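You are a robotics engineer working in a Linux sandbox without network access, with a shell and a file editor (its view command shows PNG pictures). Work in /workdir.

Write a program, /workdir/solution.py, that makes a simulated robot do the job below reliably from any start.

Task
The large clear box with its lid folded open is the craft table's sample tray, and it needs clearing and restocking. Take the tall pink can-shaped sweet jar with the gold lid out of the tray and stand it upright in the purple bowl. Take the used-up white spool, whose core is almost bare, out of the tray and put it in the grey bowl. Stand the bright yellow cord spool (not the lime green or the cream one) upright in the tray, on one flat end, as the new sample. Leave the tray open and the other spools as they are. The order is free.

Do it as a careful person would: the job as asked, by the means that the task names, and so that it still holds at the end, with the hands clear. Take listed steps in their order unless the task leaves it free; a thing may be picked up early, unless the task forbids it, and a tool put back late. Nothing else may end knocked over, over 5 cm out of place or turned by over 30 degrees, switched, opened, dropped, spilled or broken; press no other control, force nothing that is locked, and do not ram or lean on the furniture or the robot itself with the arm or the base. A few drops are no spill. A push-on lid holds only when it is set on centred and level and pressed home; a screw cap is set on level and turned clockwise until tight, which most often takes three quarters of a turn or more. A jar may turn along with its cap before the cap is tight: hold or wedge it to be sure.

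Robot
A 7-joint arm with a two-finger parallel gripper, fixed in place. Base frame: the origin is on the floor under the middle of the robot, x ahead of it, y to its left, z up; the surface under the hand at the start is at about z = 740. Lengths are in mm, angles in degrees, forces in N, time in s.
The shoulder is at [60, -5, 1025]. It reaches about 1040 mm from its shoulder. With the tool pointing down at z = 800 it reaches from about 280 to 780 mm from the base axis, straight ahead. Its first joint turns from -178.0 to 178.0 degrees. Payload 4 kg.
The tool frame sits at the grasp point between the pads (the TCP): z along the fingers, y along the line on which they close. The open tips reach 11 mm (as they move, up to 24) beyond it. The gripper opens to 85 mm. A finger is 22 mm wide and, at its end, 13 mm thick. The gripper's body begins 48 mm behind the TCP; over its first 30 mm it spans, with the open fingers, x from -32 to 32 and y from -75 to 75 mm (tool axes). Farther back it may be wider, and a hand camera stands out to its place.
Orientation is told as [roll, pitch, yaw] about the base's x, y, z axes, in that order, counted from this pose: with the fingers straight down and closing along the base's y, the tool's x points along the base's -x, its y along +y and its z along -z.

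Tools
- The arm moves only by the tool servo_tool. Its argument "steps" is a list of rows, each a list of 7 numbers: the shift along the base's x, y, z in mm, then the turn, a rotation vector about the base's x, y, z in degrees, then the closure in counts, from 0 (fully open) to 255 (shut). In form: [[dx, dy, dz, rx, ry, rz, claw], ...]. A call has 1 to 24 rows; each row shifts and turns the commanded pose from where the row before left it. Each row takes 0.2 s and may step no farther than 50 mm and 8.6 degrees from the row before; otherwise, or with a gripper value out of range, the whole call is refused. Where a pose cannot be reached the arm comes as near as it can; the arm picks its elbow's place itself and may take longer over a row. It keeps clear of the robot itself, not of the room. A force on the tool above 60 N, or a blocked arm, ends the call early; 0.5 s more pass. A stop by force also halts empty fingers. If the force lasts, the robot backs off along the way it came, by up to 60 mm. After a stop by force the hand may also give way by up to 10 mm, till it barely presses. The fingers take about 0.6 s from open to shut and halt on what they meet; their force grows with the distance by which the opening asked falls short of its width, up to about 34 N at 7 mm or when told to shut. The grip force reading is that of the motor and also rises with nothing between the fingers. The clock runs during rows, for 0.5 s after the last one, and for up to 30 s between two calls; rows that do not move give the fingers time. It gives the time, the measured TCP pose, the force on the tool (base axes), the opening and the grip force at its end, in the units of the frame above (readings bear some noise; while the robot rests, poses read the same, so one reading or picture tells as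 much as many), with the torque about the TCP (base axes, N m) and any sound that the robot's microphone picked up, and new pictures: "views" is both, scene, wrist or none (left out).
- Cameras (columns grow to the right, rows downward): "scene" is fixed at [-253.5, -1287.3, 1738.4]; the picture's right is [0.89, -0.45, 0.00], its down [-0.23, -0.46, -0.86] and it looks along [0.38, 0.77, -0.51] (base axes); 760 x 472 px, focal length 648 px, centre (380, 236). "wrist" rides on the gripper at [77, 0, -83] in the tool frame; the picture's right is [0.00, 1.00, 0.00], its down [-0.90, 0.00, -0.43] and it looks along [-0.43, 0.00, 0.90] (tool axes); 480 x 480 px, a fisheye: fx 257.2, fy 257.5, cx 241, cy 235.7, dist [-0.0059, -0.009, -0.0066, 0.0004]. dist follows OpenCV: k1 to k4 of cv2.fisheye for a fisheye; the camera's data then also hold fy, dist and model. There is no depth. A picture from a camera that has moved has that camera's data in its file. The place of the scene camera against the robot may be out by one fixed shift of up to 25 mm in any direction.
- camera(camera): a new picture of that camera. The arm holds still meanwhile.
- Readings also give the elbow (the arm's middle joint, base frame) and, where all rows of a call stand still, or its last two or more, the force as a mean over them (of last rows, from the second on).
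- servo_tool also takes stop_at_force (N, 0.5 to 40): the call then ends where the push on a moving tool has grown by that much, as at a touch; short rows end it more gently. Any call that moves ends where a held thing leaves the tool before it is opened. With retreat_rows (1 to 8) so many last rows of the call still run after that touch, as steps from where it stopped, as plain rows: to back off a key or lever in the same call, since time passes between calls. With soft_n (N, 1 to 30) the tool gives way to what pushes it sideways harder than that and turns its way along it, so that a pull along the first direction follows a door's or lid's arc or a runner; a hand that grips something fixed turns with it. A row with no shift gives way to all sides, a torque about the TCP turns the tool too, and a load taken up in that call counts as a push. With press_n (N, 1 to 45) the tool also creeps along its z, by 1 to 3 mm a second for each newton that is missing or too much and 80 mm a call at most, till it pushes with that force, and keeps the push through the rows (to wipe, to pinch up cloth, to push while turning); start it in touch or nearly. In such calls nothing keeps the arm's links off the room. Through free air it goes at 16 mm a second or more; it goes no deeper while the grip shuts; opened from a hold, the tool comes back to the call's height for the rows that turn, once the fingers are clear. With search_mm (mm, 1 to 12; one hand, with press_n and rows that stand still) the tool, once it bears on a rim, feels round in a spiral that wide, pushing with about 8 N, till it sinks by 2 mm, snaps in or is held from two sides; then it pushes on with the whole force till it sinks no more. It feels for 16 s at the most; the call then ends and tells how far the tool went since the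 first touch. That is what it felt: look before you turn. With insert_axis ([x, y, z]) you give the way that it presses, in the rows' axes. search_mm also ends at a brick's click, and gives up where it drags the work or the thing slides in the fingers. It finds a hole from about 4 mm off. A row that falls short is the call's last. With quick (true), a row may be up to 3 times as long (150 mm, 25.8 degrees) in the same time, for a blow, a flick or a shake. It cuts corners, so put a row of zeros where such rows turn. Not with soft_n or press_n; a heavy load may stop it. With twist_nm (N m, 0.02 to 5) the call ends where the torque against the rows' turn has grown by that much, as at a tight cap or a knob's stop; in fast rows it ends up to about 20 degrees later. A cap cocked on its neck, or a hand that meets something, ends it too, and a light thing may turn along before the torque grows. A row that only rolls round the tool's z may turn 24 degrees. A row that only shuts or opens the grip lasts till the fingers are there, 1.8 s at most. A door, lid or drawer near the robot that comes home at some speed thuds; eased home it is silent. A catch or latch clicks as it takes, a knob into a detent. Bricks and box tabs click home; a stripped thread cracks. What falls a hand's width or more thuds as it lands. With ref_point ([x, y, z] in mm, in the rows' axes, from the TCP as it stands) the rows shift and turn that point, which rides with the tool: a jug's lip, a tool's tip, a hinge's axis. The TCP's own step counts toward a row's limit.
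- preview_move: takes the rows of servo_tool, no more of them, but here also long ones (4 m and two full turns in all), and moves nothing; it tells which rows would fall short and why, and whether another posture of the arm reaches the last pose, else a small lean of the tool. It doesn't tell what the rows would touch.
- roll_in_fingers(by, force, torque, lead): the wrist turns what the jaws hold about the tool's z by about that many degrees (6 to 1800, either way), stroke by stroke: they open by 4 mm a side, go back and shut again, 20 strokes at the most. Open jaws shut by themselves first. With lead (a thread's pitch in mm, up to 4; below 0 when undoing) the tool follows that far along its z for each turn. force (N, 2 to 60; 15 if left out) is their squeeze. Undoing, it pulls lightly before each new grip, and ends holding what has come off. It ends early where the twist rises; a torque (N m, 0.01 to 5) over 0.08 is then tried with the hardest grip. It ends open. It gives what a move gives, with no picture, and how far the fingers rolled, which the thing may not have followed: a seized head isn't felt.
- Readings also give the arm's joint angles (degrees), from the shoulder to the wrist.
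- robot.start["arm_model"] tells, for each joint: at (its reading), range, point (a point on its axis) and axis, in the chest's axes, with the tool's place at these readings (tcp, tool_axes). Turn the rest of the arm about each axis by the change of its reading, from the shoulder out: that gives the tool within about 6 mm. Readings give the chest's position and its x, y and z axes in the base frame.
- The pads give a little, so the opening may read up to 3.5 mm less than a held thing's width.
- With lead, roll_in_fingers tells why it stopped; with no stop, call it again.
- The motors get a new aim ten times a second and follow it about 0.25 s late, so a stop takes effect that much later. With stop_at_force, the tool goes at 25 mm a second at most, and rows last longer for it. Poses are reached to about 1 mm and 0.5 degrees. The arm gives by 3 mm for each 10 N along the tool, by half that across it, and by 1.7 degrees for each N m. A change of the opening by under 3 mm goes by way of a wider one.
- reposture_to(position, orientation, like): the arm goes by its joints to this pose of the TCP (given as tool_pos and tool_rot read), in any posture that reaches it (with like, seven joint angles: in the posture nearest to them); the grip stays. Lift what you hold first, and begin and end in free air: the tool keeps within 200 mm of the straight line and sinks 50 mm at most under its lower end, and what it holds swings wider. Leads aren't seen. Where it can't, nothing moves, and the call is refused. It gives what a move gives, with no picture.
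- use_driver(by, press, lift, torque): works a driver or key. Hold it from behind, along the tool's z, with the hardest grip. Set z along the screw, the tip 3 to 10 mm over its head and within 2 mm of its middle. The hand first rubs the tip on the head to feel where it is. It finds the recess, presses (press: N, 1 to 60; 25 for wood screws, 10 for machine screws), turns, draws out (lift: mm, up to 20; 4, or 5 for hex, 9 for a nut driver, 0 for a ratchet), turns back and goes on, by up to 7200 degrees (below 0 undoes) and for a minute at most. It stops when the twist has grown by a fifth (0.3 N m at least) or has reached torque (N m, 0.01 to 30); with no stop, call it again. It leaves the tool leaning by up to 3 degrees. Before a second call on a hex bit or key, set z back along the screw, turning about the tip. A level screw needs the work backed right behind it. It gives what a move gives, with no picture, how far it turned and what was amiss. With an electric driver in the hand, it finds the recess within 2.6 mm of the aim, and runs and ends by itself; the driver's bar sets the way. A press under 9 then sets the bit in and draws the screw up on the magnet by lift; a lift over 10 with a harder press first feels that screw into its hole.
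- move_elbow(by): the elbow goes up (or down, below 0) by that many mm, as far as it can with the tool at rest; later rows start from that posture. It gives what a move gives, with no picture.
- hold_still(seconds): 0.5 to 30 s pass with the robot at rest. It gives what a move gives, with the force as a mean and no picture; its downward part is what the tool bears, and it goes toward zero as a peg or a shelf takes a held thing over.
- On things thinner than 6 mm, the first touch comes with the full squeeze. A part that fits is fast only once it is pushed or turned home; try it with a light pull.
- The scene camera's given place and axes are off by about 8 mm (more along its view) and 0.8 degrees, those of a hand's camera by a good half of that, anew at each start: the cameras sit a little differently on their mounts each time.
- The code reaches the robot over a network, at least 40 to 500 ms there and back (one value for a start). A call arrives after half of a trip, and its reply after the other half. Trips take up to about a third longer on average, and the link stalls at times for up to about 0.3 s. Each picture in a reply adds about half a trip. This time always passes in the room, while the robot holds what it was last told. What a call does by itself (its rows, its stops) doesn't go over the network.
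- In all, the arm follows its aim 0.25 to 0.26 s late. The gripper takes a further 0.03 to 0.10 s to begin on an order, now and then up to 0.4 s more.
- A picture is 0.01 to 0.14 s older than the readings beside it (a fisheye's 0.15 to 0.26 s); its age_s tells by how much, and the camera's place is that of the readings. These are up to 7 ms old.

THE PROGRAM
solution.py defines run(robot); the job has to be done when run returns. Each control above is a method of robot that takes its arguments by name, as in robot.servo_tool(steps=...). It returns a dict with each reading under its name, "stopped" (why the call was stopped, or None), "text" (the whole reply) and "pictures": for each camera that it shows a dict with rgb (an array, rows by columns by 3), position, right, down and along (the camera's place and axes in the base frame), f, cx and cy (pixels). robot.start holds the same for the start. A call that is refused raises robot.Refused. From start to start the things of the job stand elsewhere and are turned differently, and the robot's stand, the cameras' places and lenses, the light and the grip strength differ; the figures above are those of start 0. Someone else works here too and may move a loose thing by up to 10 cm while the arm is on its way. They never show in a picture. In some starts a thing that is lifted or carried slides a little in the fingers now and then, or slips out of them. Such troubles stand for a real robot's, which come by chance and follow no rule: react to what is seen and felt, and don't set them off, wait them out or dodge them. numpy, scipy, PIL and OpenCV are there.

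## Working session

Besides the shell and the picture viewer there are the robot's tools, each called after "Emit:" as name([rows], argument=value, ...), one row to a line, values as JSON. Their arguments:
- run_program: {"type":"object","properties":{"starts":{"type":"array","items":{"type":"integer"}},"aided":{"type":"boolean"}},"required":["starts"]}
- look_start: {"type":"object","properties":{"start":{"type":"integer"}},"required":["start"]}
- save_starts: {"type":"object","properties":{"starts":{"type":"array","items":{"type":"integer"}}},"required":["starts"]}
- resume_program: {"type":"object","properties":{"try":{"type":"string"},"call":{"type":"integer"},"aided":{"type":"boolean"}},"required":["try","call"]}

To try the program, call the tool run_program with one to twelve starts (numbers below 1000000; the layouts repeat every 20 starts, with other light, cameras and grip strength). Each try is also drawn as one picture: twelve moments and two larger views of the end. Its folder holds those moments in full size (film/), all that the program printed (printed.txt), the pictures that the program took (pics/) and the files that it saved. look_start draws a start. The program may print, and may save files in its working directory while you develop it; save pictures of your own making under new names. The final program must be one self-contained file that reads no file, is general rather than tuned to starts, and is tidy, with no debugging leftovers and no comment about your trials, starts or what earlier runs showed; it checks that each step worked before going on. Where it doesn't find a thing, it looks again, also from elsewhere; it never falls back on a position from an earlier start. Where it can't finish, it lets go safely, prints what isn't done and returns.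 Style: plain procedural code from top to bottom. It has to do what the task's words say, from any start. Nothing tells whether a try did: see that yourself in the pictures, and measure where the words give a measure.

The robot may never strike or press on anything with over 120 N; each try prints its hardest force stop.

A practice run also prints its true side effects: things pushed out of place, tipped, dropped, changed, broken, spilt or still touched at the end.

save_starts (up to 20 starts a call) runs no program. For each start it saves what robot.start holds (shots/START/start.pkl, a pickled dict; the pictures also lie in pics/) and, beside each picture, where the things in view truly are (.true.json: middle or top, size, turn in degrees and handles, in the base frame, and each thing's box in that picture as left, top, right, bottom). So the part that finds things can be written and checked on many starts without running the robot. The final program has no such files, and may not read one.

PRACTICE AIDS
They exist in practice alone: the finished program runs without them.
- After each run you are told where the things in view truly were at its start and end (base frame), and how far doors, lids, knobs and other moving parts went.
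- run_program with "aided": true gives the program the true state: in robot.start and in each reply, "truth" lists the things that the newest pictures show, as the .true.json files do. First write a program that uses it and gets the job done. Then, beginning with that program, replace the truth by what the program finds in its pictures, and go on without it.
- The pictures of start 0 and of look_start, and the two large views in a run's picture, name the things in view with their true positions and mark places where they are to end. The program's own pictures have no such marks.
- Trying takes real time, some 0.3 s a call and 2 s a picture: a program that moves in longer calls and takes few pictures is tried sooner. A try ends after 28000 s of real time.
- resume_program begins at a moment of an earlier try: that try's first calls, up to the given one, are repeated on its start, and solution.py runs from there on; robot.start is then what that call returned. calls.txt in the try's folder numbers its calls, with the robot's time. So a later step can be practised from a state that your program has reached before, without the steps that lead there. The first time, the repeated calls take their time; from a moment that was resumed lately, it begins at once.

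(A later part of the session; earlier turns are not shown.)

```bash
cd /workdir && cat src/20_calib.py src/25_layers.py src/30_cast.py
```

```text
def hand_mask(view):
    """True where the picture shows the gripper or lies outside the lens."""
    rgb = cv2.GaussianBlur(view["rgb"], (0, 0), 1.0).astype(np.float32)
    rows, cols = np.indices(rgb.shape[:2])
    dark = (rgb.max(-1) < 85) & (rgb.max(-1) - rgb.min(-1) < 30) & (rows > view["cy"] + 10)
    dark |= np.hypot(cols - view["cx"], rows - view["cy"]) > 1.04 * view["f"]
    dark = cv2.morphologyEx(dark.astype(np.uint8), cv2.MORPH_OPEN, np.ones((5, 5), np.uint8))
    _, labels = cv2.connectedComponents(dark)
    hand = np.isin(labels, labels[-1][labels[-1] > 0]).astype(np.uint8)
    hand = cv2.morphologyEx(hand, cv2.MORPH_CLOSE, disc(7))
    return cv2.dilate(hand, disc(3)) > 0


def disc(radius):
    return cv2.getStructuringElement(cv2.MORPH_ELLIPSE, (2 * radius + 1, 2 * radius + 1))


def table_matches(views, middle, reach):
    """Pairs of camera rays that show the same mark on the table in two pictures."""
    step, half = 1.25, 14
    grid = level_grid(middle, 450, step, state["table"])
    flat, usable = [], []
    for view in views:
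        grey = from_above(view, "rgb", grid).astype(np.float32).mean(-1)
        flat.append(cv2.GaussianBlur(grey, (0, 0), 1.0))
        steep = unit(view["position"] - grid)[..., 2] > 0.62
        usable.append(cv2.erode((steep & (from_above(view, "seen", grid) > 0.99)).astype(np.uint8),
                                disc(half + 4)))
    pairs, edge = [], half + reach + 1
    for i, j in itertools.combinations(range(len(views)), 2):
        both = np.zeros_like(usable[i])
        both[edge:-edge, edge:-edge] = (usable[i] & usable[j])[edge:-edge, edge:-edge]
        corners = cv2.goodFeaturesToTrack(flat[i], 220, 0.002, 14, mask=both, blockSize=9)
        here, there = [], []
        for c, r in ([] if corners is None else corners[:, 0].astype(int)):
            patch = flat[i][r - half:r + half + 1, c - half:c + half + 1]
            window = flat[j][r - edge:r + edge + 1, c - edge:c + edge + 1]
            fit = cv2.matchTemplate(window, patch, cv2.TM_CCOEFF_NORMED)
            a, b = np.unravel_index(fit.argmax(), fit.shape)
            if fit[a, b] < 0.85 or min(a, b) == 0 or max(a, b) == len(fit) - 1:
                continue
            shift = [a + peak_offset(*fit[a - 1:a + 2, b]), b + peak_offset(*fit[a, b - 1:b + 2])]
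            here.append(grid[r, c])
            there.append(grid[r, c] + np.append(np.array(shift) - reach - 1, 0) * step)
        if len(here) >= 5:
            pairs.append([(view, pixel_rays(view, *project(view, np.array(points))))
                          for view, points in ((views[i], here), (views[j], there))])
    return pairs


def peak_offset(before, at, after):
    return 0.5 * (before - after) / min(before - 2 * at + after, -1e-6)


def calibrate(views, middle):
    """Finds the camera's true seat on the hand and the table's height from marks on the table.
    Returns how many marks agree."""
    table_guess, agree = state["table"], 0
    for reach, scales in ((22, (4.0, 1.5)), (5, (0.6, 0.4))):
        pairs = table_matches(views, middle, reach)
        if not pairs:
            return 0

        def misses(x):
            return np.concatenate([(rays_to_level(*a, x[6], x) - rays_to_level(*b, x[6], x))[:, :2]
                                   for a, b in pairs])

        def residuals(x):
            return np.concatenate([misses(x).ravel(), x[:3] / 15, x[3:6] / 1.5, [(x[6] - table_guess) / 15]])

        x = np.append(state["mount"], state["table"])
        for scale in scales:
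            x = least_squares(residuals, x, loss="cauchy", f_scale=scale, diff_step=None).x
        state["mount"], state["table"] = x[:6], x[6]
        agree = int((np.linalg.norm(misses(x), axis=1) < 1.0).sum())
    return agree
def band(x, a, b, c, d):
    return np.minimum(ramp(x, a, b), ramp(x, d, c))


def read_view(picture):
    """Adds to a picture the colour layers (0 to 1) that the search works on."""
    view = dict(picture)
    rgb = cv2.GaussianBlur(view["rgb"].astype(np.float32) / 255, (0, 0), 0.7)
    hue, sat, value = cv2.split(cv2.cvtColor(rgb, cv2.COLOR_RGB2HSV))
    red = rgb[..., 0]
    coolness = rgb[..., 2] / (red + 1e-3)
    brightest = cv2.GaussianBlur(cv2.dilate(rgb.min(-1), disc(22)), (0, 0), 5)
    lit = ramp(value, 0.15, 0.27)
    view["seen"] = (~hand_mask(view)).astype(np.float32)
    view["blue"] = band(hue, 190, 200, 225, 235) * ramp(sat, 0.4, 0.55) * lit
    view["pink"] = band(hue, 0, 6, 19, 25) * band(sat, 0.27, 0.38, 0.58, 0.68) * ramp(value, 0.35, 0.5)
    yellow = band(hue, 41, 46, 58, 63) * ramp(sat, 0.42, 0.55) * ramp(value, 0.25, 0.4)
    view["yellow"] = cv2.dilate(yellow, disc(4)) * band(hue, 34, 40, 64, 72) * ramp(sat, 0.12, 0.25)
    view["purple"] = band(hue, 243, 258, 290, 305) * ramp(sat, 0.2, 0.3) * lit
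    view["pale"] = ramp(sat, 0.48, 0.28) * lit * (1 - view["pink"])
    view["grey"] = ramp(sat, 0.4, 0.2) * lit * ramp(value, 0.97, 0.87) * ramp(coolness, 0.78, 0.88)
    view["white"] = ramp(sat, 0.42, 0.2) * ramp(red / (brightest + 1e-3), 0.62, 0.88) * ramp(red, 0.45, 0.6)
    view["paper"] = view["white"] * ramp(coolness, 0.84, 0.9)
    view["bore"] = 1 - view["white"]
    view["brim"] = (1 - view["pink"]) * (1 - view["blue"] * ramp(sat, 0.55, 0.68)) * (1 - view["purple"])
    gold = band(hue, 26, 36, 62, 80) * band(sat, 0.06, 0.14, 0.55, 0.65) * lit
    glare = ramp(rgb.min(-1), 0.8, 0.9) * ramp(red, 0.95, 0.99)
    view["gold"] = np.maximum(np.maximum(gold, glare), 0.75 * view["brim"])
    view["cover"] = cv2.dilate(np.maximum(view["pink"], gold * ramp(sat, 0.2, 0.3)), disc(2))
    view["line"] = ramp(cv2.morphologyEx(red, cv2.MORPH_TOPHAT, disc(5)), 0.04, 0.4)
    return view
# ---------------------------------------------------------------- finding round things

def cast(thing, place, rays, centres, axes):
    """What each ray meets, for many poses of the thing at once: 0 for nothing, 1 for the halo
    just beside the thing, 2 for its bore, then two numbers for each part (its side, its ends)."""
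    offset, axes = (place - centres).astype(np.float32), axes.astype(np.float32)
    height = (offset * axes).sum(-1, keepdims=True)
    climb = axes @ rays.T
    climb[np.abs(climb) < 1e-4] = 1e-4
    flat = np.maximum(1 - climb * climb, 1e-6)
    nearest = (height * climb - offset @ rays.T) / flat
    miss = (offset * offset).sum(-1, keepdims=True) - height * height - flat * nearest * nearest

    def meet(low, high, radius):
        chord = np.sqrt(np.maximum(np.float32(radius * radius) - miss, 0) / flat)
        a, b = (np.float32(low) - height) / climb, (np.float32(high) - height) / climb
        by_side, by_end = nearest - chord, np.minimum(a, b)
        enter = np.maximum(by_side, by_end)
        return enter < np.minimum(nearest + chord, np.maximum(a, b)), enter, by_end > by_side

    end = thing["length"] / 2 + HALO
    label = meet(-end, end, thing["radius"] + HALO)[0].astype(np.uint8)
    depth = np.full(climb.shape, np.inf, np.float32)
    for i, part in enumerate(thing["parts"]):
        hit, enter, on_end = meet(*part[:3])
        hit &= enter < depth
        np.copyto(depth, enter, where=hit)
        np.copyto(label, np.uint8(3 + 2 * i) + on_end, where=hit)
    if thing["bore"]:
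        label[miss + flat * (depth - nearest) ** 2 < thing["bore"] ** 2] = 2
    return label


def face_layers(thing):
    return ["bore"] + [name for part in thing["parts"] for name in part[3:]]


def evidence(thing, view, centre, slack, count):
    """About count rays around a place, and how well each one's colour suits each face of the thing."""
    place, axes = camera_pose(view, state["mount"])
    sight = centre - place
    size = np.hypot(thing["radius"], thing["length"] / 2) + HALO + slack
    cone = np.arcsin(min(size / np.linalg.norm(sight), 0.9))
    k = np.arange(count) + 0.5
    off, around = cone * np.sqrt(k / count), k * 2.399963
    u, v = across(unit(sight))
    rays = (np.cos(off)[:, None] * unit(sight)
            + np.sin(off)[:, None] * (np.cos(around)[:, None] * u + np.sin(around)[:, None] * v))
    cols, rows = project(view, place + 300 * rays)
    seen = sample(view["seen"], cols, rows)
    if "floor" in thing:
        behind = rays_to_level(view, rays @ axes, state["table"], state["mount"])
        seen *= (1 - sample(view["cover"], cols, rows)) * map_value("on_table", behind)
    colour = {name: sample(view[name], cols, rows) for name in {thing["sign"], *face_layers(thing)}}
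    table = [0 * seen, 0.3 * (1 - 2 * colour[thing["sign"]])] + [2 * colour[n] - 1 for n in face_layers(thing)]
    return place, rays.astype(np.float32), np.array(table) * seen, seen


def overlap(thing, proofs, centres, axes):
    """The share of rays that speak for each pose, less the share that speak against it."""
    total = np.zeros(len(centres))
    for place, rays, table, _ in proofs:
        columns, batch = np.arange(len(rays)), max(1, 40000 // len(rays))
        for i in range(0, len(centres), batch):
            label = cast(thing, place, rays, centres[i:i + batch], axes[i:i + batch])
            total[i:i + batch] += table[label, columns].mean(1)
    return total


def match(thing, views, centre, axis):
    """How well a pose suits the pictures, from -1 to 1; the worst kind of face counts most."""
    names = np.array(["", "halo"] + face_layers(thing))
    agree, area = np.zeros(len(names)), np.zeros(len(names))
    whole = 1e-6
    for view in views:
        place, rays, table, seen = evidence(thing, view, centre, 0, 3000)
        label = cast(thing, place, rays, centre[None], axis[None])[0]
        agree += np.bincount(label, table[label, np.arange(len(rays))], len(names))
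        area += np.bincount(label, seen, len(names))
        whole += (label > 1).sum()
    if area[2:].sum() < 0.2 * whole:
        return -1.0
    agree[1] /= 0.3
    means = [agree[names == n].sum() / area[names == n].sum()
             for n in sorted(set(names[1:])) if area[names == n].sum() > 0.1 * area[2:].sum()]
    return 0.5 * (min(means) + np.mean(means))


def fit(thing, views, centre, axis, shifts, tilts=(), rays=2500, rounds=14, crowd=48):
    """The pose that suits the pictures best, searched along the given shifts (mm)
    and tilts (rotation vectors, degrees) by drawing poses about the best so far."""
    shifts, tilts = np.reshape(shifts, (-1, 3)), np.reshape(tilts, (-1, 3))
    slack = 1.5 * np.linalg.norm(shifts, axis=1).max()
    proofs = [evidence(thing, view, centre, slack, rays) for view in views]
    size = len(shifts) + len(tilts)
    mean, spread = np.zeros(size), np.eye(size)
    draw = np.random.default_rng(0)

    def poses(x):
        lean = Rotation.from_rotvec(x[:, len(shifts):] @ tilts, degrees=True)
        return centre + x[:, :len(shifts)] @ shifts, lean.apply(np.array(axis, float))

    for _ in range(rounds):
        x = draw.multivariate_normal(mean, spread, crowd)
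        best = x[np.argsort(-overlap(thing, proofs, *poses(x)))[:crowd // 5]]
        spread = 0.3 * spread + 0.7 * (best - mean).T @ (best - mean) / len(best)
        mean = best.mean(0)
    centres, axes = poses(mean[None])
    return centres[0], axes[0]


def blobs(thing, views, near, reach, z, count):
    """Places within reach of near where the pictures show a patch of the thing's colour and size."""
    step = 3.0
    grid = level_grid(near, reach + 2 * thing["radius"], step, z)
    size = thing["radius"] / step
    total, weight = 0.0, 0.3
    for view in views:
        seen = from_above(view, "seen", grid)
        colour = from_above(view, thing["sign"], grid) * seen
        inner, outer, there = (cv2.GaussianBlur(a, (0, 0), s * size)
                               for a, s in ((colour, 0.65), (colour, 1.5), (seen, 0.65)))
        total, weight = total + inner - outer, weight + there
    score = (total / weight * (level_distance(grid, near) <= reach) * map_value("on_table", grid)).astype(np.float32)
    peaks = (score > 0.02) & (score == cv2.dilate(score, disc(int(0.8 * size))))
    return grid[peaks][np.argsort(-score[peaks])[:count]]


def scored(thing, views, centre, axis):
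    return {"centre": centre, "axis": axis, "match": match(thing, views, centre, axis)}


def best_of(poses):
    return max(poses, key=lambda pose: pose["match"])


def find_standing(thing, views, seeds, free_height):
    """The best pose of the thing standing upright at or near one of the seeds."""
    shifts = np.eye(3)[:3 if free_height else 2]
    rough = best_of(scored(thing, views, *fit(thing, views, seed, UP, shifts * 0.45 * thing["radius"],
                                              rays=1200, rounds=8)) for seed in seeds)
    return scored(thing, views, *fit(thing, views, rough["centre"], UP, shifts * 2.5, rays=6000, rounds=9))


def refine_leaning(thing, views, pose, spread=8.0):
    centre, axis = fit(thing, views, pose["centre"], pose["axis"], np.eye(3) * 0.4 * spread,
                       np.array(across(pose["axis"])) * spread, rays=3500, rounds=14, crowd=60)
    return scored(thing, views, centre, axis)


def find_leaning(thing, views, seeds):
    """The best pose of the thing lying or leaning at or near one of the seeds."""
    axes = [turn(heading(way), lean) @ UP for lean in (40, 85) for way in range(0, 360, 45)]
    rough = [scored(thing, views, *fit(thing, views, seed, axis, np.eye(3) * 0.35 * thing["radius"],
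                                       np.array(across(axis)) * 15, rays=700, rounds=7, crowd=35))
             for seed in seeds for axis in axes]
    rough.sort(key=lambda pose: -pose["match"])
    return best_of(refine_leaning(thing, views, pose) for pose in rough[:3])


def find_thing(thing, views, near, reach):
    """The thing's best pose within reach of a place, however it stands or lies, or None."""
    levels = {near[2], state["table"] + thing["radius"], state["table"] + max(thing["length"] / 2, thing["radius"])}
    seeds = [seed for z in sorted(levels) for seed in blobs(thing, views, near, reach, z, 3 + int(reach / 150))]
    seeds = [seed for i, seed in enumerate(seeds) if all(np.linalg.norm(seed - s) > 12 for s in seeds[:i])]
    if thing is USED:
        seeds = [seed for seed in seeds if map_value("clutter", seed[None])[0] < state["table"] + 20]
    if not seeds:
        return None
    pose = find_standing(thing, views, seeds, True)
    leaning = refine_leaning(thing, views, pose)
    if max(pose["match"], leaning["match"]) < 0.62:
        leaning = best_of([leaning, find_leaning(thing, views, seeds)])
    if leaning["match"] > pose["match"] + 0.05 and angle_between(leaning["axis"], UP) > 8:
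        pose = leaning
    if thing is not JAR and pose["axis"][2] < 0:
        pose["axis"] = -pose["axis"]
    return pose


def find_bowl(bowl, views, near, reach):
    near = np.append(near[:2], state["table"] + bowl["length"] / 2)
    return find_standing(bowl, views, [near, *blobs(bowl, views, near, reach, near[2], 5)], False)


def find(thing, views, near, reach, least=GOOD_MATCH):
    """Looks for one of the job's things within reach of a place. If the pictures show it,
    its pose is kept in the state and returned."""
    if thing is TRAY:
        pose = find_tray(views, near, reach)
    else:
        pose = (find_bowl if "floor" in thing else find_thing)(thing, views, near, reach)
    if not pose or pose["match"] < least:
        return None
    state["poses"][thing["name"]] = pose
    return pose


def hide(view, thing, pose):
    """A copy of the view in which the thing's own pixels count as unseen."""
    place, axes = camera_pose(view, state["mount"])
    rows, cols = np.indices(view["seen"].shape)
    rays = (pixel_rays(view, cols.ravel(), rows.ravel()) @ axes.T).astype(np.float32)
    label = cast(thing, place, rays, pose["centre"][None], pose["axis"][None])[0]
    covered = ((label > 1) & (rays @ (pose["centre"] - place) > 0)).reshape(rows.shape).astype(np.uint8)
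    return dict(view, seen=view["seen"] * (cv2.dilate(covered, disc(4)) == 0))
```

```bash
cd /workdir && cat src/35_tray.py src/40_map.py src/50_plan.py
```

```text
# ---------------------------------------------------------------- finding the tray

def tray_axes(points, tray):
    """Level coordinates of points in the tray's own axes."""
    return ((points - tray["centre"]) @ turn(UP, tray["yaw"]))[..., :2]


def box_distance(xy, half):
    """Distance from the outline of a rectangle about the origin; below zero inside."""
    d = np.abs(xy) - half
    return np.linalg.norm(np.maximum(d, 0), axis=-1) + np.minimum(d.max(-1), 0)


def mosaic(views, layer, grid):
    """A layer seen from above, as the mean of the pictures, and where any of them shows it."""
    seen = [from_above(view, "seen", grid) for view in views]
    total = sum(from_above(view, layer, grid) * s for view, s in zip(views, seen))
    return total / (sum(seen) + 0.05), np.minimum(sum(seen), 1)


def fit_rim(views, centre, yaw):
    """The tray's pose close to the given one, from the bright line of its rim.
    The second worst side counts most in the match, so three sides have to show."""
    half = 110
    line, seen = mosaic(views, "line", level_grid(centre, half, 1.0, state["table"] + TRAY["length"]))
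    line = cv2.GaussianBlur(line, (0, 0), 1.2)
    along = np.linspace(-0.9, 0.9, 40)
    outline = np.concatenate([np.column_stack([*side, 0 * along]) for s in (-1, 1)
                              for side in ((along, s + 0 * along), (s + 0 * along, along))]) * [*TRAY["half"], 0]
    shifts = level_grid([0, 0], 7, 0.5, 0.0).reshape(-1, 1, 3)
    best = {"total": -np.inf}
    for turned in yaw + np.arange(-5, 5.1, 0.5):
        points = outline @ turn(UP, turned).T + shifts + half
        shine, shown = (sample(image, points[..., 1], points[..., 0]) for image in (line, seen))
        i = shine.sum(1).argmax()
        if shine[i].sum() > best["total"]:
            sides = shine[i].reshape(4, -1).sum(1) / np.maximum(shown[i].reshape(4, -1).sum(1), 12)
            best = {"total": shine[i].sum(), "yaw": wrap(turned), "match": 2 * (np.sort(sides)[1] + sides.mean()),
                    "centre": np.append((centre + shifts[i, 0])[:2], state["table"] + TRAY["length"] / 2)}
    return best


def find_tray(views, near, reach):
    """The tray's middle and turn, from the bright outline of its rim. The label on its lid tells
    the hinge's side; where the label is hidden, the turn at which the tray was last seen does."""
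    step, span, was = 2.0, 170.0, state["poses"].get("tray")
    grid = level_grid(near, reach + span, step, state["table"] + TRAY["length"])
    line, white = (mosaic(views, layer, grid)[0] for layer in ("line", "white"))
    line = cv2.GaussianBlur(line, (0, 0), 1.2)
    patch = level_grid([0, 0], span, step, 0.0)
    best = (-np.inf, None, None)
    for yaw in range(0, 360, 4):
        xy = tray_axes(patch, {"centre": np.zeros(3), "yaw": yaw})
        rim = np.abs(box_distance(xy, TRAY["half"]))
        label = box_distance(xy - [TRAY["label_at"], 0], TRAY["label_half"])
        rim, label = (cv2.matchTemplate(image, (on / on.sum() - off / off.sum()).astype(np.float32), cv2.TM_CCORR)
                      for image, on, off in ((line, rim < 1.5, np.abs(rim - 9) < 3),
                                             (white, label < -3, np.abs(label - 14) < 7)))
        score = rim * (np.maximum(label, 0) + (0.7 + 0.2 * heading(yaw) @ heading(was["yaw"]) if was else 0.1))
        i, j = np.unravel_index(score.argmax(), score.shape)
        if score[i, j] > best[0]:
            best = (score[i, j], grid[i + len(patch) // 2, j + len(patch) // 2], yaw)
    return fit_rim(views, *best[1:])
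# ---------------------------------------------------------------- what stands on the table

def map_value(name, points):
    index = (points[..., :2] - state["middle"][:2] + MAP_HALF) / MAP_STEP
    return map_coordinates(state[name], np.moveaxis(index, -1, 0), order=1, mode="nearest")


def map_clutter(views):
    """Maps how high things may stand: space is free where some picture shows the table top
    or a sheet of paper behind it."""
    grid = level_grid(state["middle"], MAP_HALF, MAP_STEP, state["table"])
    floors, bare = [], np.zeros(grid.shape[:2], bool)
    for view in views:
        seen = from_above(view, "seen", grid) > 0.99
        paper = (from_above(view, "paper", grid) > 0.5).astype(np.uint8)
        paper = cv2.morphologyEx(cv2.morphologyEx(paper, cv2.MORPH_CLOSE, disc(2)), cv2.MORPH_OPEN, disc(5)) > 0
        blue = cv2.morphologyEx((from_above(view, "blue", grid) > 0.5).astype(np.uint8), cv2.MORPH_OPEN, disc(1)) > 0
        floors.append(((blue | paper) & seen).astype(np.float32))
        bare |= blue & seen
    outlines = cv2.findContours(bare.astype(np.uint8), cv2.RETR_EXTERNAL, cv2.CHAIN_APPROX_SIMPLE)[0]
    solid = np.zeros(bare.shape, np.uint8)
    if outlines:
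        cv2.fillConvexPoly(solid, cv2.convexHull(max(outlines, key=cv2.contourArea)), 1)
    state["on_table"] = cv2.erode(solid, disc(1)).astype(float)
    solid = cv2.erode(solid, disc(4))
    clutter = np.full(bare.shape, state["table"])
    for rise in range(0, 140, 10):
        solid = cv2.dilate(solid, disc(rise // 10 % 2))
        for view, floor in zip(views, floors):
            place = camera_pose(view, state["mount"])[0]
            stretch = (place[2] - state["table"]) / (place[2] - state["table"] - rise)
            index = (place + (grid - place) * stretch - grid[0, 0]) / MAP_STEP
            solid &= sample(floor, index[..., 1], index[..., 0]) < 0.9
        clutter[solid > 0] = state["table"] + rise + 10
    state.update(clutter=clutter, bare=bare.astype(float))


def unmap(thing, pose):
    """Takes a thing with a model of its own out of the clutter map. Round a thing that stands
    on a pile, the map is cut to the level of its foot; find_neighbours adds what is higher."""
    grid = level_grid(state["middle"], MAP_HALF, MAP_STEP, 0.0)
    foot, away = pose["centre"][2] - thing["length"] / 2, level_distance(grid, pose["centre"])
    if foot > state["table"] + 20:
        state["clutter"][away < 110] = np.minimum(state["clutter"][away < 110], foot)
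        return
    if thing is TRAY:
        inside = box_distance(tray_axes(grid, pose) - [TRAY["half"][0], 0], TRAY["half"] * [2, 1]) < 40
    else:
        inside = away < thing["radius"] + 55
    state["clutter"][inside], state["bare"][inside] = state["table"], 1.0


def find_neighbours(views, pose):
    """The middles of the other spools that stand at the yellow one's level, by their white rings."""
    grid = level_grid(pose["centre"], 130, 1.0, pose["centre"][2] + YELLOW["length"] / 2)
    radius = np.linalg.norm(level_grid([0, 0], 26, 1.0, 0.0), axis=-1)
    ring, bore = np.abs(radius - (YELLOW["radius"] + YELLOW["bore"]) / 2) < 3.5, np.abs(radius - 12) < 2.5
    pattern = (ring / ring.sum() - bore / bore.sum()).astype(np.float32)
    score = np.min([cv2.filter2D(from_above(view, "white", grid), -1, pattern) for view in views], 0)
    peaks = (score > 0.5) & (score == cv2.dilate(score, disc(20))) & (level_distance(grid, pose["centre"]) > 40)
    return grid[peaks] - UP * YELLOW["length"] / 2


def cylinder_top(thing, pose, grid):
    """The height of a round thing over each point of a grid, taken generously."""
    axis, radius = pose["axis"], thing["radius"]
    top = np.full(grid.shape[:2], -np.inf)
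    lean = np.hypot(axis[0], axis[1])
    end = thing["length"] / 2 - 0.5 * radius * lean
    for along in np.linspace(-end, end, 2 if lean < 0.05 else 12):
        centre = pose["centre"] + along * axis
        inside = level_distance(grid, centre) < radius
        top[inside] = np.maximum(top[inside], centre[2] + radius * lean)
    return top


def heights(grid, without=None):
    """The height of whatever stands at each point of a grid."""
    table, poses = state["table"], state["poses"]
    top = map_value("clutter", grid)
    for centre in state["neighbours"]:
        top = np.maximum(top, cylinder_top(YELLOW, {"centre": centre, "axis": UP}, grid))
    for thing, goal in JOBS:
        if thing is not without and thing["name"] in poses:
            top = np.maximum(top, cylinder_top(thing, poses[thing["name"]], grid))
        if goal["name"] not in poses:
            continue
        if goal is TRAY:
            xy, half = tray_axes(grid, poses["tray"]), TRAY["half"]
            wall = np.where(np.abs(box_distance(xy, half)) < 2, TRAY["length"], 0)
            lid = np.where(box_distance(xy - [2 * half[0] + 2, 0], half) < 2,
                           TRAY["length"] + TRAY["lid_rise"] * (0.25 + 0.75 * ramp(xy[..., 0], half[0], 3 * half[0])), 0)
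            top = np.maximum(top, table + np.maximum(wall, lid))
        else:
            out = level_distance(grid, poses[goal["name"]]["centre"]) / goal["radius"]
            top = np.maximum(top, table + goal["length"] * ramp(out, 0.72, 0.95) * (out < 1.02))
    return top


def room_near(centre, without):
    """Returns a function that tells how far points near a place are from anything solid."""
    step, half = 2.5, 190.0
    grid = level_grid(centre, half, step, 0.0)
    levels = state["table"] + np.arange(0, 190, step)
    distance = distance_transform_edt(levels > heights(grid, without)[..., None] + step / 2) * step
    distance = np.where(distance > 0, distance - step / 4, (levels - heights(grid, without)[..., None]).clip(-8, 0))
    corner = grid[0, 0] + UP * state["table"]
    return lambda points: map_coordinates(distance, np.moveaxis((points - corner) / step, -1, 0),
                                          order=1, mode="nearest")
# ---------------------------------------------------------------- planning

def box_points(x, y, z, spacing):
    """Points on the faces of a box."""
    ticks = [np.linspace(low, high, int(np.ceil((high - low) / spacing)) + 1) for low, high in (x, y, z)]
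    points = np.stack(np.meshgrid(*ticks, indexing="ij"), -1)
    on_face = np.ones(points.shape[:3], bool)
    on_face[1:-1, 1:-1, 1:-1] = False
    return points[on_face]


def tip_reach(opening):
    """How far the fingertips reach beyond the grasp point; they swing forward as they close."""
    return np.sqrt(57.0 ** 2 - (opening / 2 - 5) ** 2) - 32


def hand_points(opening):
    """Points on the fingers, their links, the gripper's body and the camera, in tool axes."""
    inner, tip = opening / 2, tip_reach(opening)
    finger = np.concatenate([box_points((-11, 11), (inner, inner + 13), (tip - 36, tip), 4.5),
                             box_points((-15, 15), (inner, inner + 31), (-48, tip - 38), 7)])
    return np.concatenate([finger, finger * [1, -1, 1],
                           box_points((-32, 32), (-45, 45), (-78, -48), 11),
                           box_points((-18, 18), (-inner - 32, inner + 32), (-78, -48), 14),
                           box_points((-68, 45), (-42, 42), (-130, -80), 20),
                           box_points((55, 100), (-22, 22), (-110, -68), 12),
                           box_points((-47, 100), (-47, 47), (-190, -135), 28)])


def thing_points(thing, centre, axis):
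    u, v = across(axis)
    around = np.linspace(0, 2 * np.pi, 32, endpoint=False)[:, None]
    ring = thing["radius"] * (np.cos(around) * u + np.sin(around) * v)
    return np.concatenate([centre + h * thing["length"] * axis + k * ring
                           for h in np.linspace(-0.5, 0.5, 7) for k in ((1, 0.5) if abs(h) == 0.5 else (1,))])


def distance_to_thing(thing, pose, points):
    along = (points - pose["centre"]) @ pose["axis"]
    out = np.linalg.norm(points - pose["centre"] - along[:, None] * pose["axis"], axis=1)
    return box_distance(np.column_stack([out, along]), [thing["radius"], thing["length"] / 2])


def angles_of(position, frame):
    """Roll, pitch and yaw, with the yaw counted so that the wrist stays off its stop."""
    roll, pitch, yaw = Rotation.from_matrix(frame @ FINGERS_DOWN).as_euler("xyz", degrees=True)
    easy = easy_yaw(position)
    return np.array([roll, pitch, easy + wrap(yaw - easy)])


def easy_yaw(position):
    """The yaw at which the last joint stands in the middle of its range."""
    return 180 + bearing(position - state["shoulder"])


def wrist_turn(position, frame):
    return abs(angles_of(position, frame)[2] - easy_yaw(position))


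def in_reach(position, frame):
    upper, fore, hand = state["links"]
    wrist = position - hand * frame[:, 2] - state["shoulder"]
    span = np.linalg.norm(wrist)
    bend = np.degrees(np.arccos(np.clip((span ** 2 - upper ** 2 - fore ** 2) / (2 * upper * fore), -1, 1)))
    if not 22 < bend < 142.5 or np.hypot(wrist[0], wrist[1]) < 110 or wrist_turn(position, frame) > 158:
        return False
    dip = np.degrees(np.arccos((span ** 2 + fore ** 2 - upper ** 2) / (2 * span * fore)))
    return angle_between(turn(np.cross(UP, wrist), dip) @ wrist, frame[:, 2]) < 110


def between(start, end, step, swing=7.5):
    """Poses from start to end, without the first, at most step mm and swing degrees apart."""
    a, b = angles_of(*start), angles_of(*end)
    count = int(max(1, np.ceil(np.linalg.norm(end[0] - start[0]) / step),
                    np.ceil((np.linalg.norm((b - a)[1:]) + abs(b - a)[0]) / swing)))
    return [(start[0] + (end[0] - start[0]) * s,
             Rotation.from_euler("xyz", a + (b - a) * s, degrees=True).as_matrix() @ FINGERS_DOWN)
            for s in np.arange(1, count + 1) / count]


def route(start, end, opening, load=None):
    """Poses from start to end, or to just above it, that pass over everything on the table.
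    With a load the way keeps low, so that a slip ends in a short fall. None if out of reach."""
    points = hand_points(opening)
    if load:
        points = np.concatenate([points, thing_points(load["thing"], load["centre"], load["axis"])])
    poses = [start] + between(start, end, 8.0, 2.0)
    places = np.array([position for position, _ in poses])
    step = 2.5
    grid = level_grid((start[0] + end[0]) / 2, level_distance(start[0], end[0]) / 2 + 250, step, 0.0)
    top = heights(grid, load and load["thing"]).astype(np.float32)
    tight, wide = cv2.dilate(top, disc(1)), cv2.dilate(top, disc(4))
    need = np.zeros(len(poses))
    for i, (position, frame) in enumerate(poses):
        spread = points @ frame.T
        index = np.rint((spread + position - grid[0, 0])[:, :2] / step).astype(int)
        under = tight if load and level_distance(position, start[0]) < 30 else wide
        need[i] = (under[index[:, 0], index[:, 1]] - spread[:, 2]).max() + (CARRY_GAP if load else TRAVEL_GAP)
    need[-1] = max(need[-1], end[0][2])
    if not load:
        need = np.maximum(need, places[:, 2])
    apart = np.abs(np.subtract.outer(*[np.arange(len(poses))] * 2))
    need = (need - 4.5 * np.maximum(apart - 1, 0)).max(1)
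    need = np.maximum(need, start[0][2] - 10.0 * apart[0])
    way = [(np.append(position[:2], z), frame) for (position, frame), z in zip(poses, need)]
    if not all(in_reach(*pose) for pose in way[3::3] + way[-1:]):
        return None
    rise = between(start, way[0], 25.0) + [way[0]] if way[0][0][2] > start[0][2] + 1 else []
    return rise + way[3:-1:3] + way[-1:] + (between(way[-1], end, 25.0) if not load else [])


def opening_for(thing):
    return min(WIDEST, 2 * thing["radius"] + 16)


def setting_upright(axis):
    """The least turn that makes an axis point up."""
    return turn(np.cross(axis, UP), angle_between(axis, UP))


def plan_grasp(thing, pose, blocked, goal_place):
    """The tool's pose for gripping the thing: in reach, with room for the hand, unlike the blocked
    poses, and such that the hand leans no more than it must at the goal. None if there is none."""
    room = room_near(pose["centre"], thing)
    wide, shut = hand_points(opening_for(thing)), hand_points(2 * thing["radius"])
    palm = wide[wide[:, 2] <= -48]
    lean = angle_between(pose["axis"], UP)
    axes = [pose["axis"], -pose["axis"]] if thing is YELLOW and lean > 60 else [pose["axis"]]
    if lean < 8:
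        yaws, tilts, lifts = range(0, 360, 6), (0, 12, 24, 30, 35, 40), (0,)
    else:
        yaws, tilts, lifts = bearing(pose["axis"]) + np.array([0, 180]), range(-55, 56, 5), (0, 4, 8)
    depths = thing["depths"] if lean < 50 else (65, 52, 42, 36, 30, 24) if thing is JAR else (23,)
    must_lean = not in_reach(goal_place + 170 * UP, hand_frame(easy_yaw(goal_place)))
    best = (np.inf, None)
    for axis, yaw, tilt in itertools.product(axes, yaws, tilts):
        frame = hand_frame(yaw, tilt)
        later = angle_between((setting_upright(axis) @ frame)[:, 2], -UP) if thing["must_stand"] else abs(tilt)
        for (rank, depth), lift in itertools.product(enumerate(depths), lifts):
            position = pose["centre"] + axis * (thing["length"] / 2 - depth) + UP * lift
            cost = (0.6 * rank + 0.25 * lift + 0.03 * abs(tilt) + 0.03 * later + 0.25 * max(later - 50, 0)
                    + 0.01 * wrist_turn(position, frame) + 8 * (must_lean and later < 20))
            cost += 5 * sum(np.linalg.norm(position - p) < 12 and abs(frame[:, 1] @ f[:, 1]) > 0.96 for p, f in blocked)
            if cost - 9 > best[0] or not (in_reach(position, frame) and in_reach(position + 60 * UP, frame)):
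                continue
            if distance_to_thing(thing, pose, position + palm @ frame.T).min() < 4:
                continue
            free = room(position + np.concatenate([wide, shut]) @ frame.T).min()
            cost += 3 * max(3 - free, 0) - min(free, 9)
            if free > 0 and cost < best[0]:
                best = (cost, (position, frame), axis)
    return best[1] and {"pose": best[1], "axis": best[2]}


def plan_set_down(load, feet, hover, frames, lean_cost=0.0):
    """The way to hover mm above one of the places, and the tool's pose with the load resting there.
    Of the given tool frames, each at any yaw, the one with most room is taken. None if there is none."""
    thing, start = load["thing"], state["aim"]
    room = room_near(feet[0], thing)
    hand, body = hand_points(opening_for(thing)), thing_points(thing, load["centre"], load["axis"])
    options = []
    for (rank, (foot, level)), yaw in itertools.product(enumerate(itertools.product(feet, frames)), range(0, 360, 10)):
        frame = turn(UP, yaw) @ level
        position = foot - frame @ load["centre"] * [1, 1, 0] - UP * (body @ frame.T)[:, 2].min()
        if not in_reach(position, frame) or room(position + body @ frame.T + 14 * UP).min() <= 0:
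            continue
        free = room(position + hand @ frame.T).min()
        swing = abs(angles_of(position, frame)[2] - angles_of(*start)[2])
        if free > 0:
            options.append((3 * rank + 0.03 * swing + 0.01 * wrist_turn(position, frame) - min(free, 10)
                            + lean_cost * abs(wrap(bearing(frame @ load["axis"]) - easy_yaw(position) + 180)),
                            position, frame))
    for _, position, frame in sorted(options, key=lambda option: option[0])[:12]:
        way = route(start, (position + hover * UP, frame), state["reading"]["finger_gap"], load)
        if way:
            return {"way": way, "rest": (position, frame)}
    return None


def free_spots(thing, near):
    """Places on the bare table with room all round, in easy reach, the nearest first."""
    step = 10.0
    grid = level_grid(near, 400, step, state["table"])
    taken = (heights(grid, thing) > state["table"] + 12) | (map_value("bare", grid) < 0.3)
    room = distance_transform_edt(np.pad(~taken, 1))[1:-1, 1:-1] * step
    out = level_distance(grid, state["shoulder"])
    cost = level_distance(grid, near) + 4 * np.maximum(110 - room, 0) + 2 * np.maximum(370 - out, 0)
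    cost[(room < thing["length"] / 2 + 20) | (out > 680)] = np.inf
    spots = []
    while len(spots) < 4 and np.isfinite(cost.min()):
        spots.append(grid[np.unravel_index(cost.argmin(), cost.shape)])
        cost[level_distance(grid, spots[-1]) < 70] = np.inf
    return spots
```

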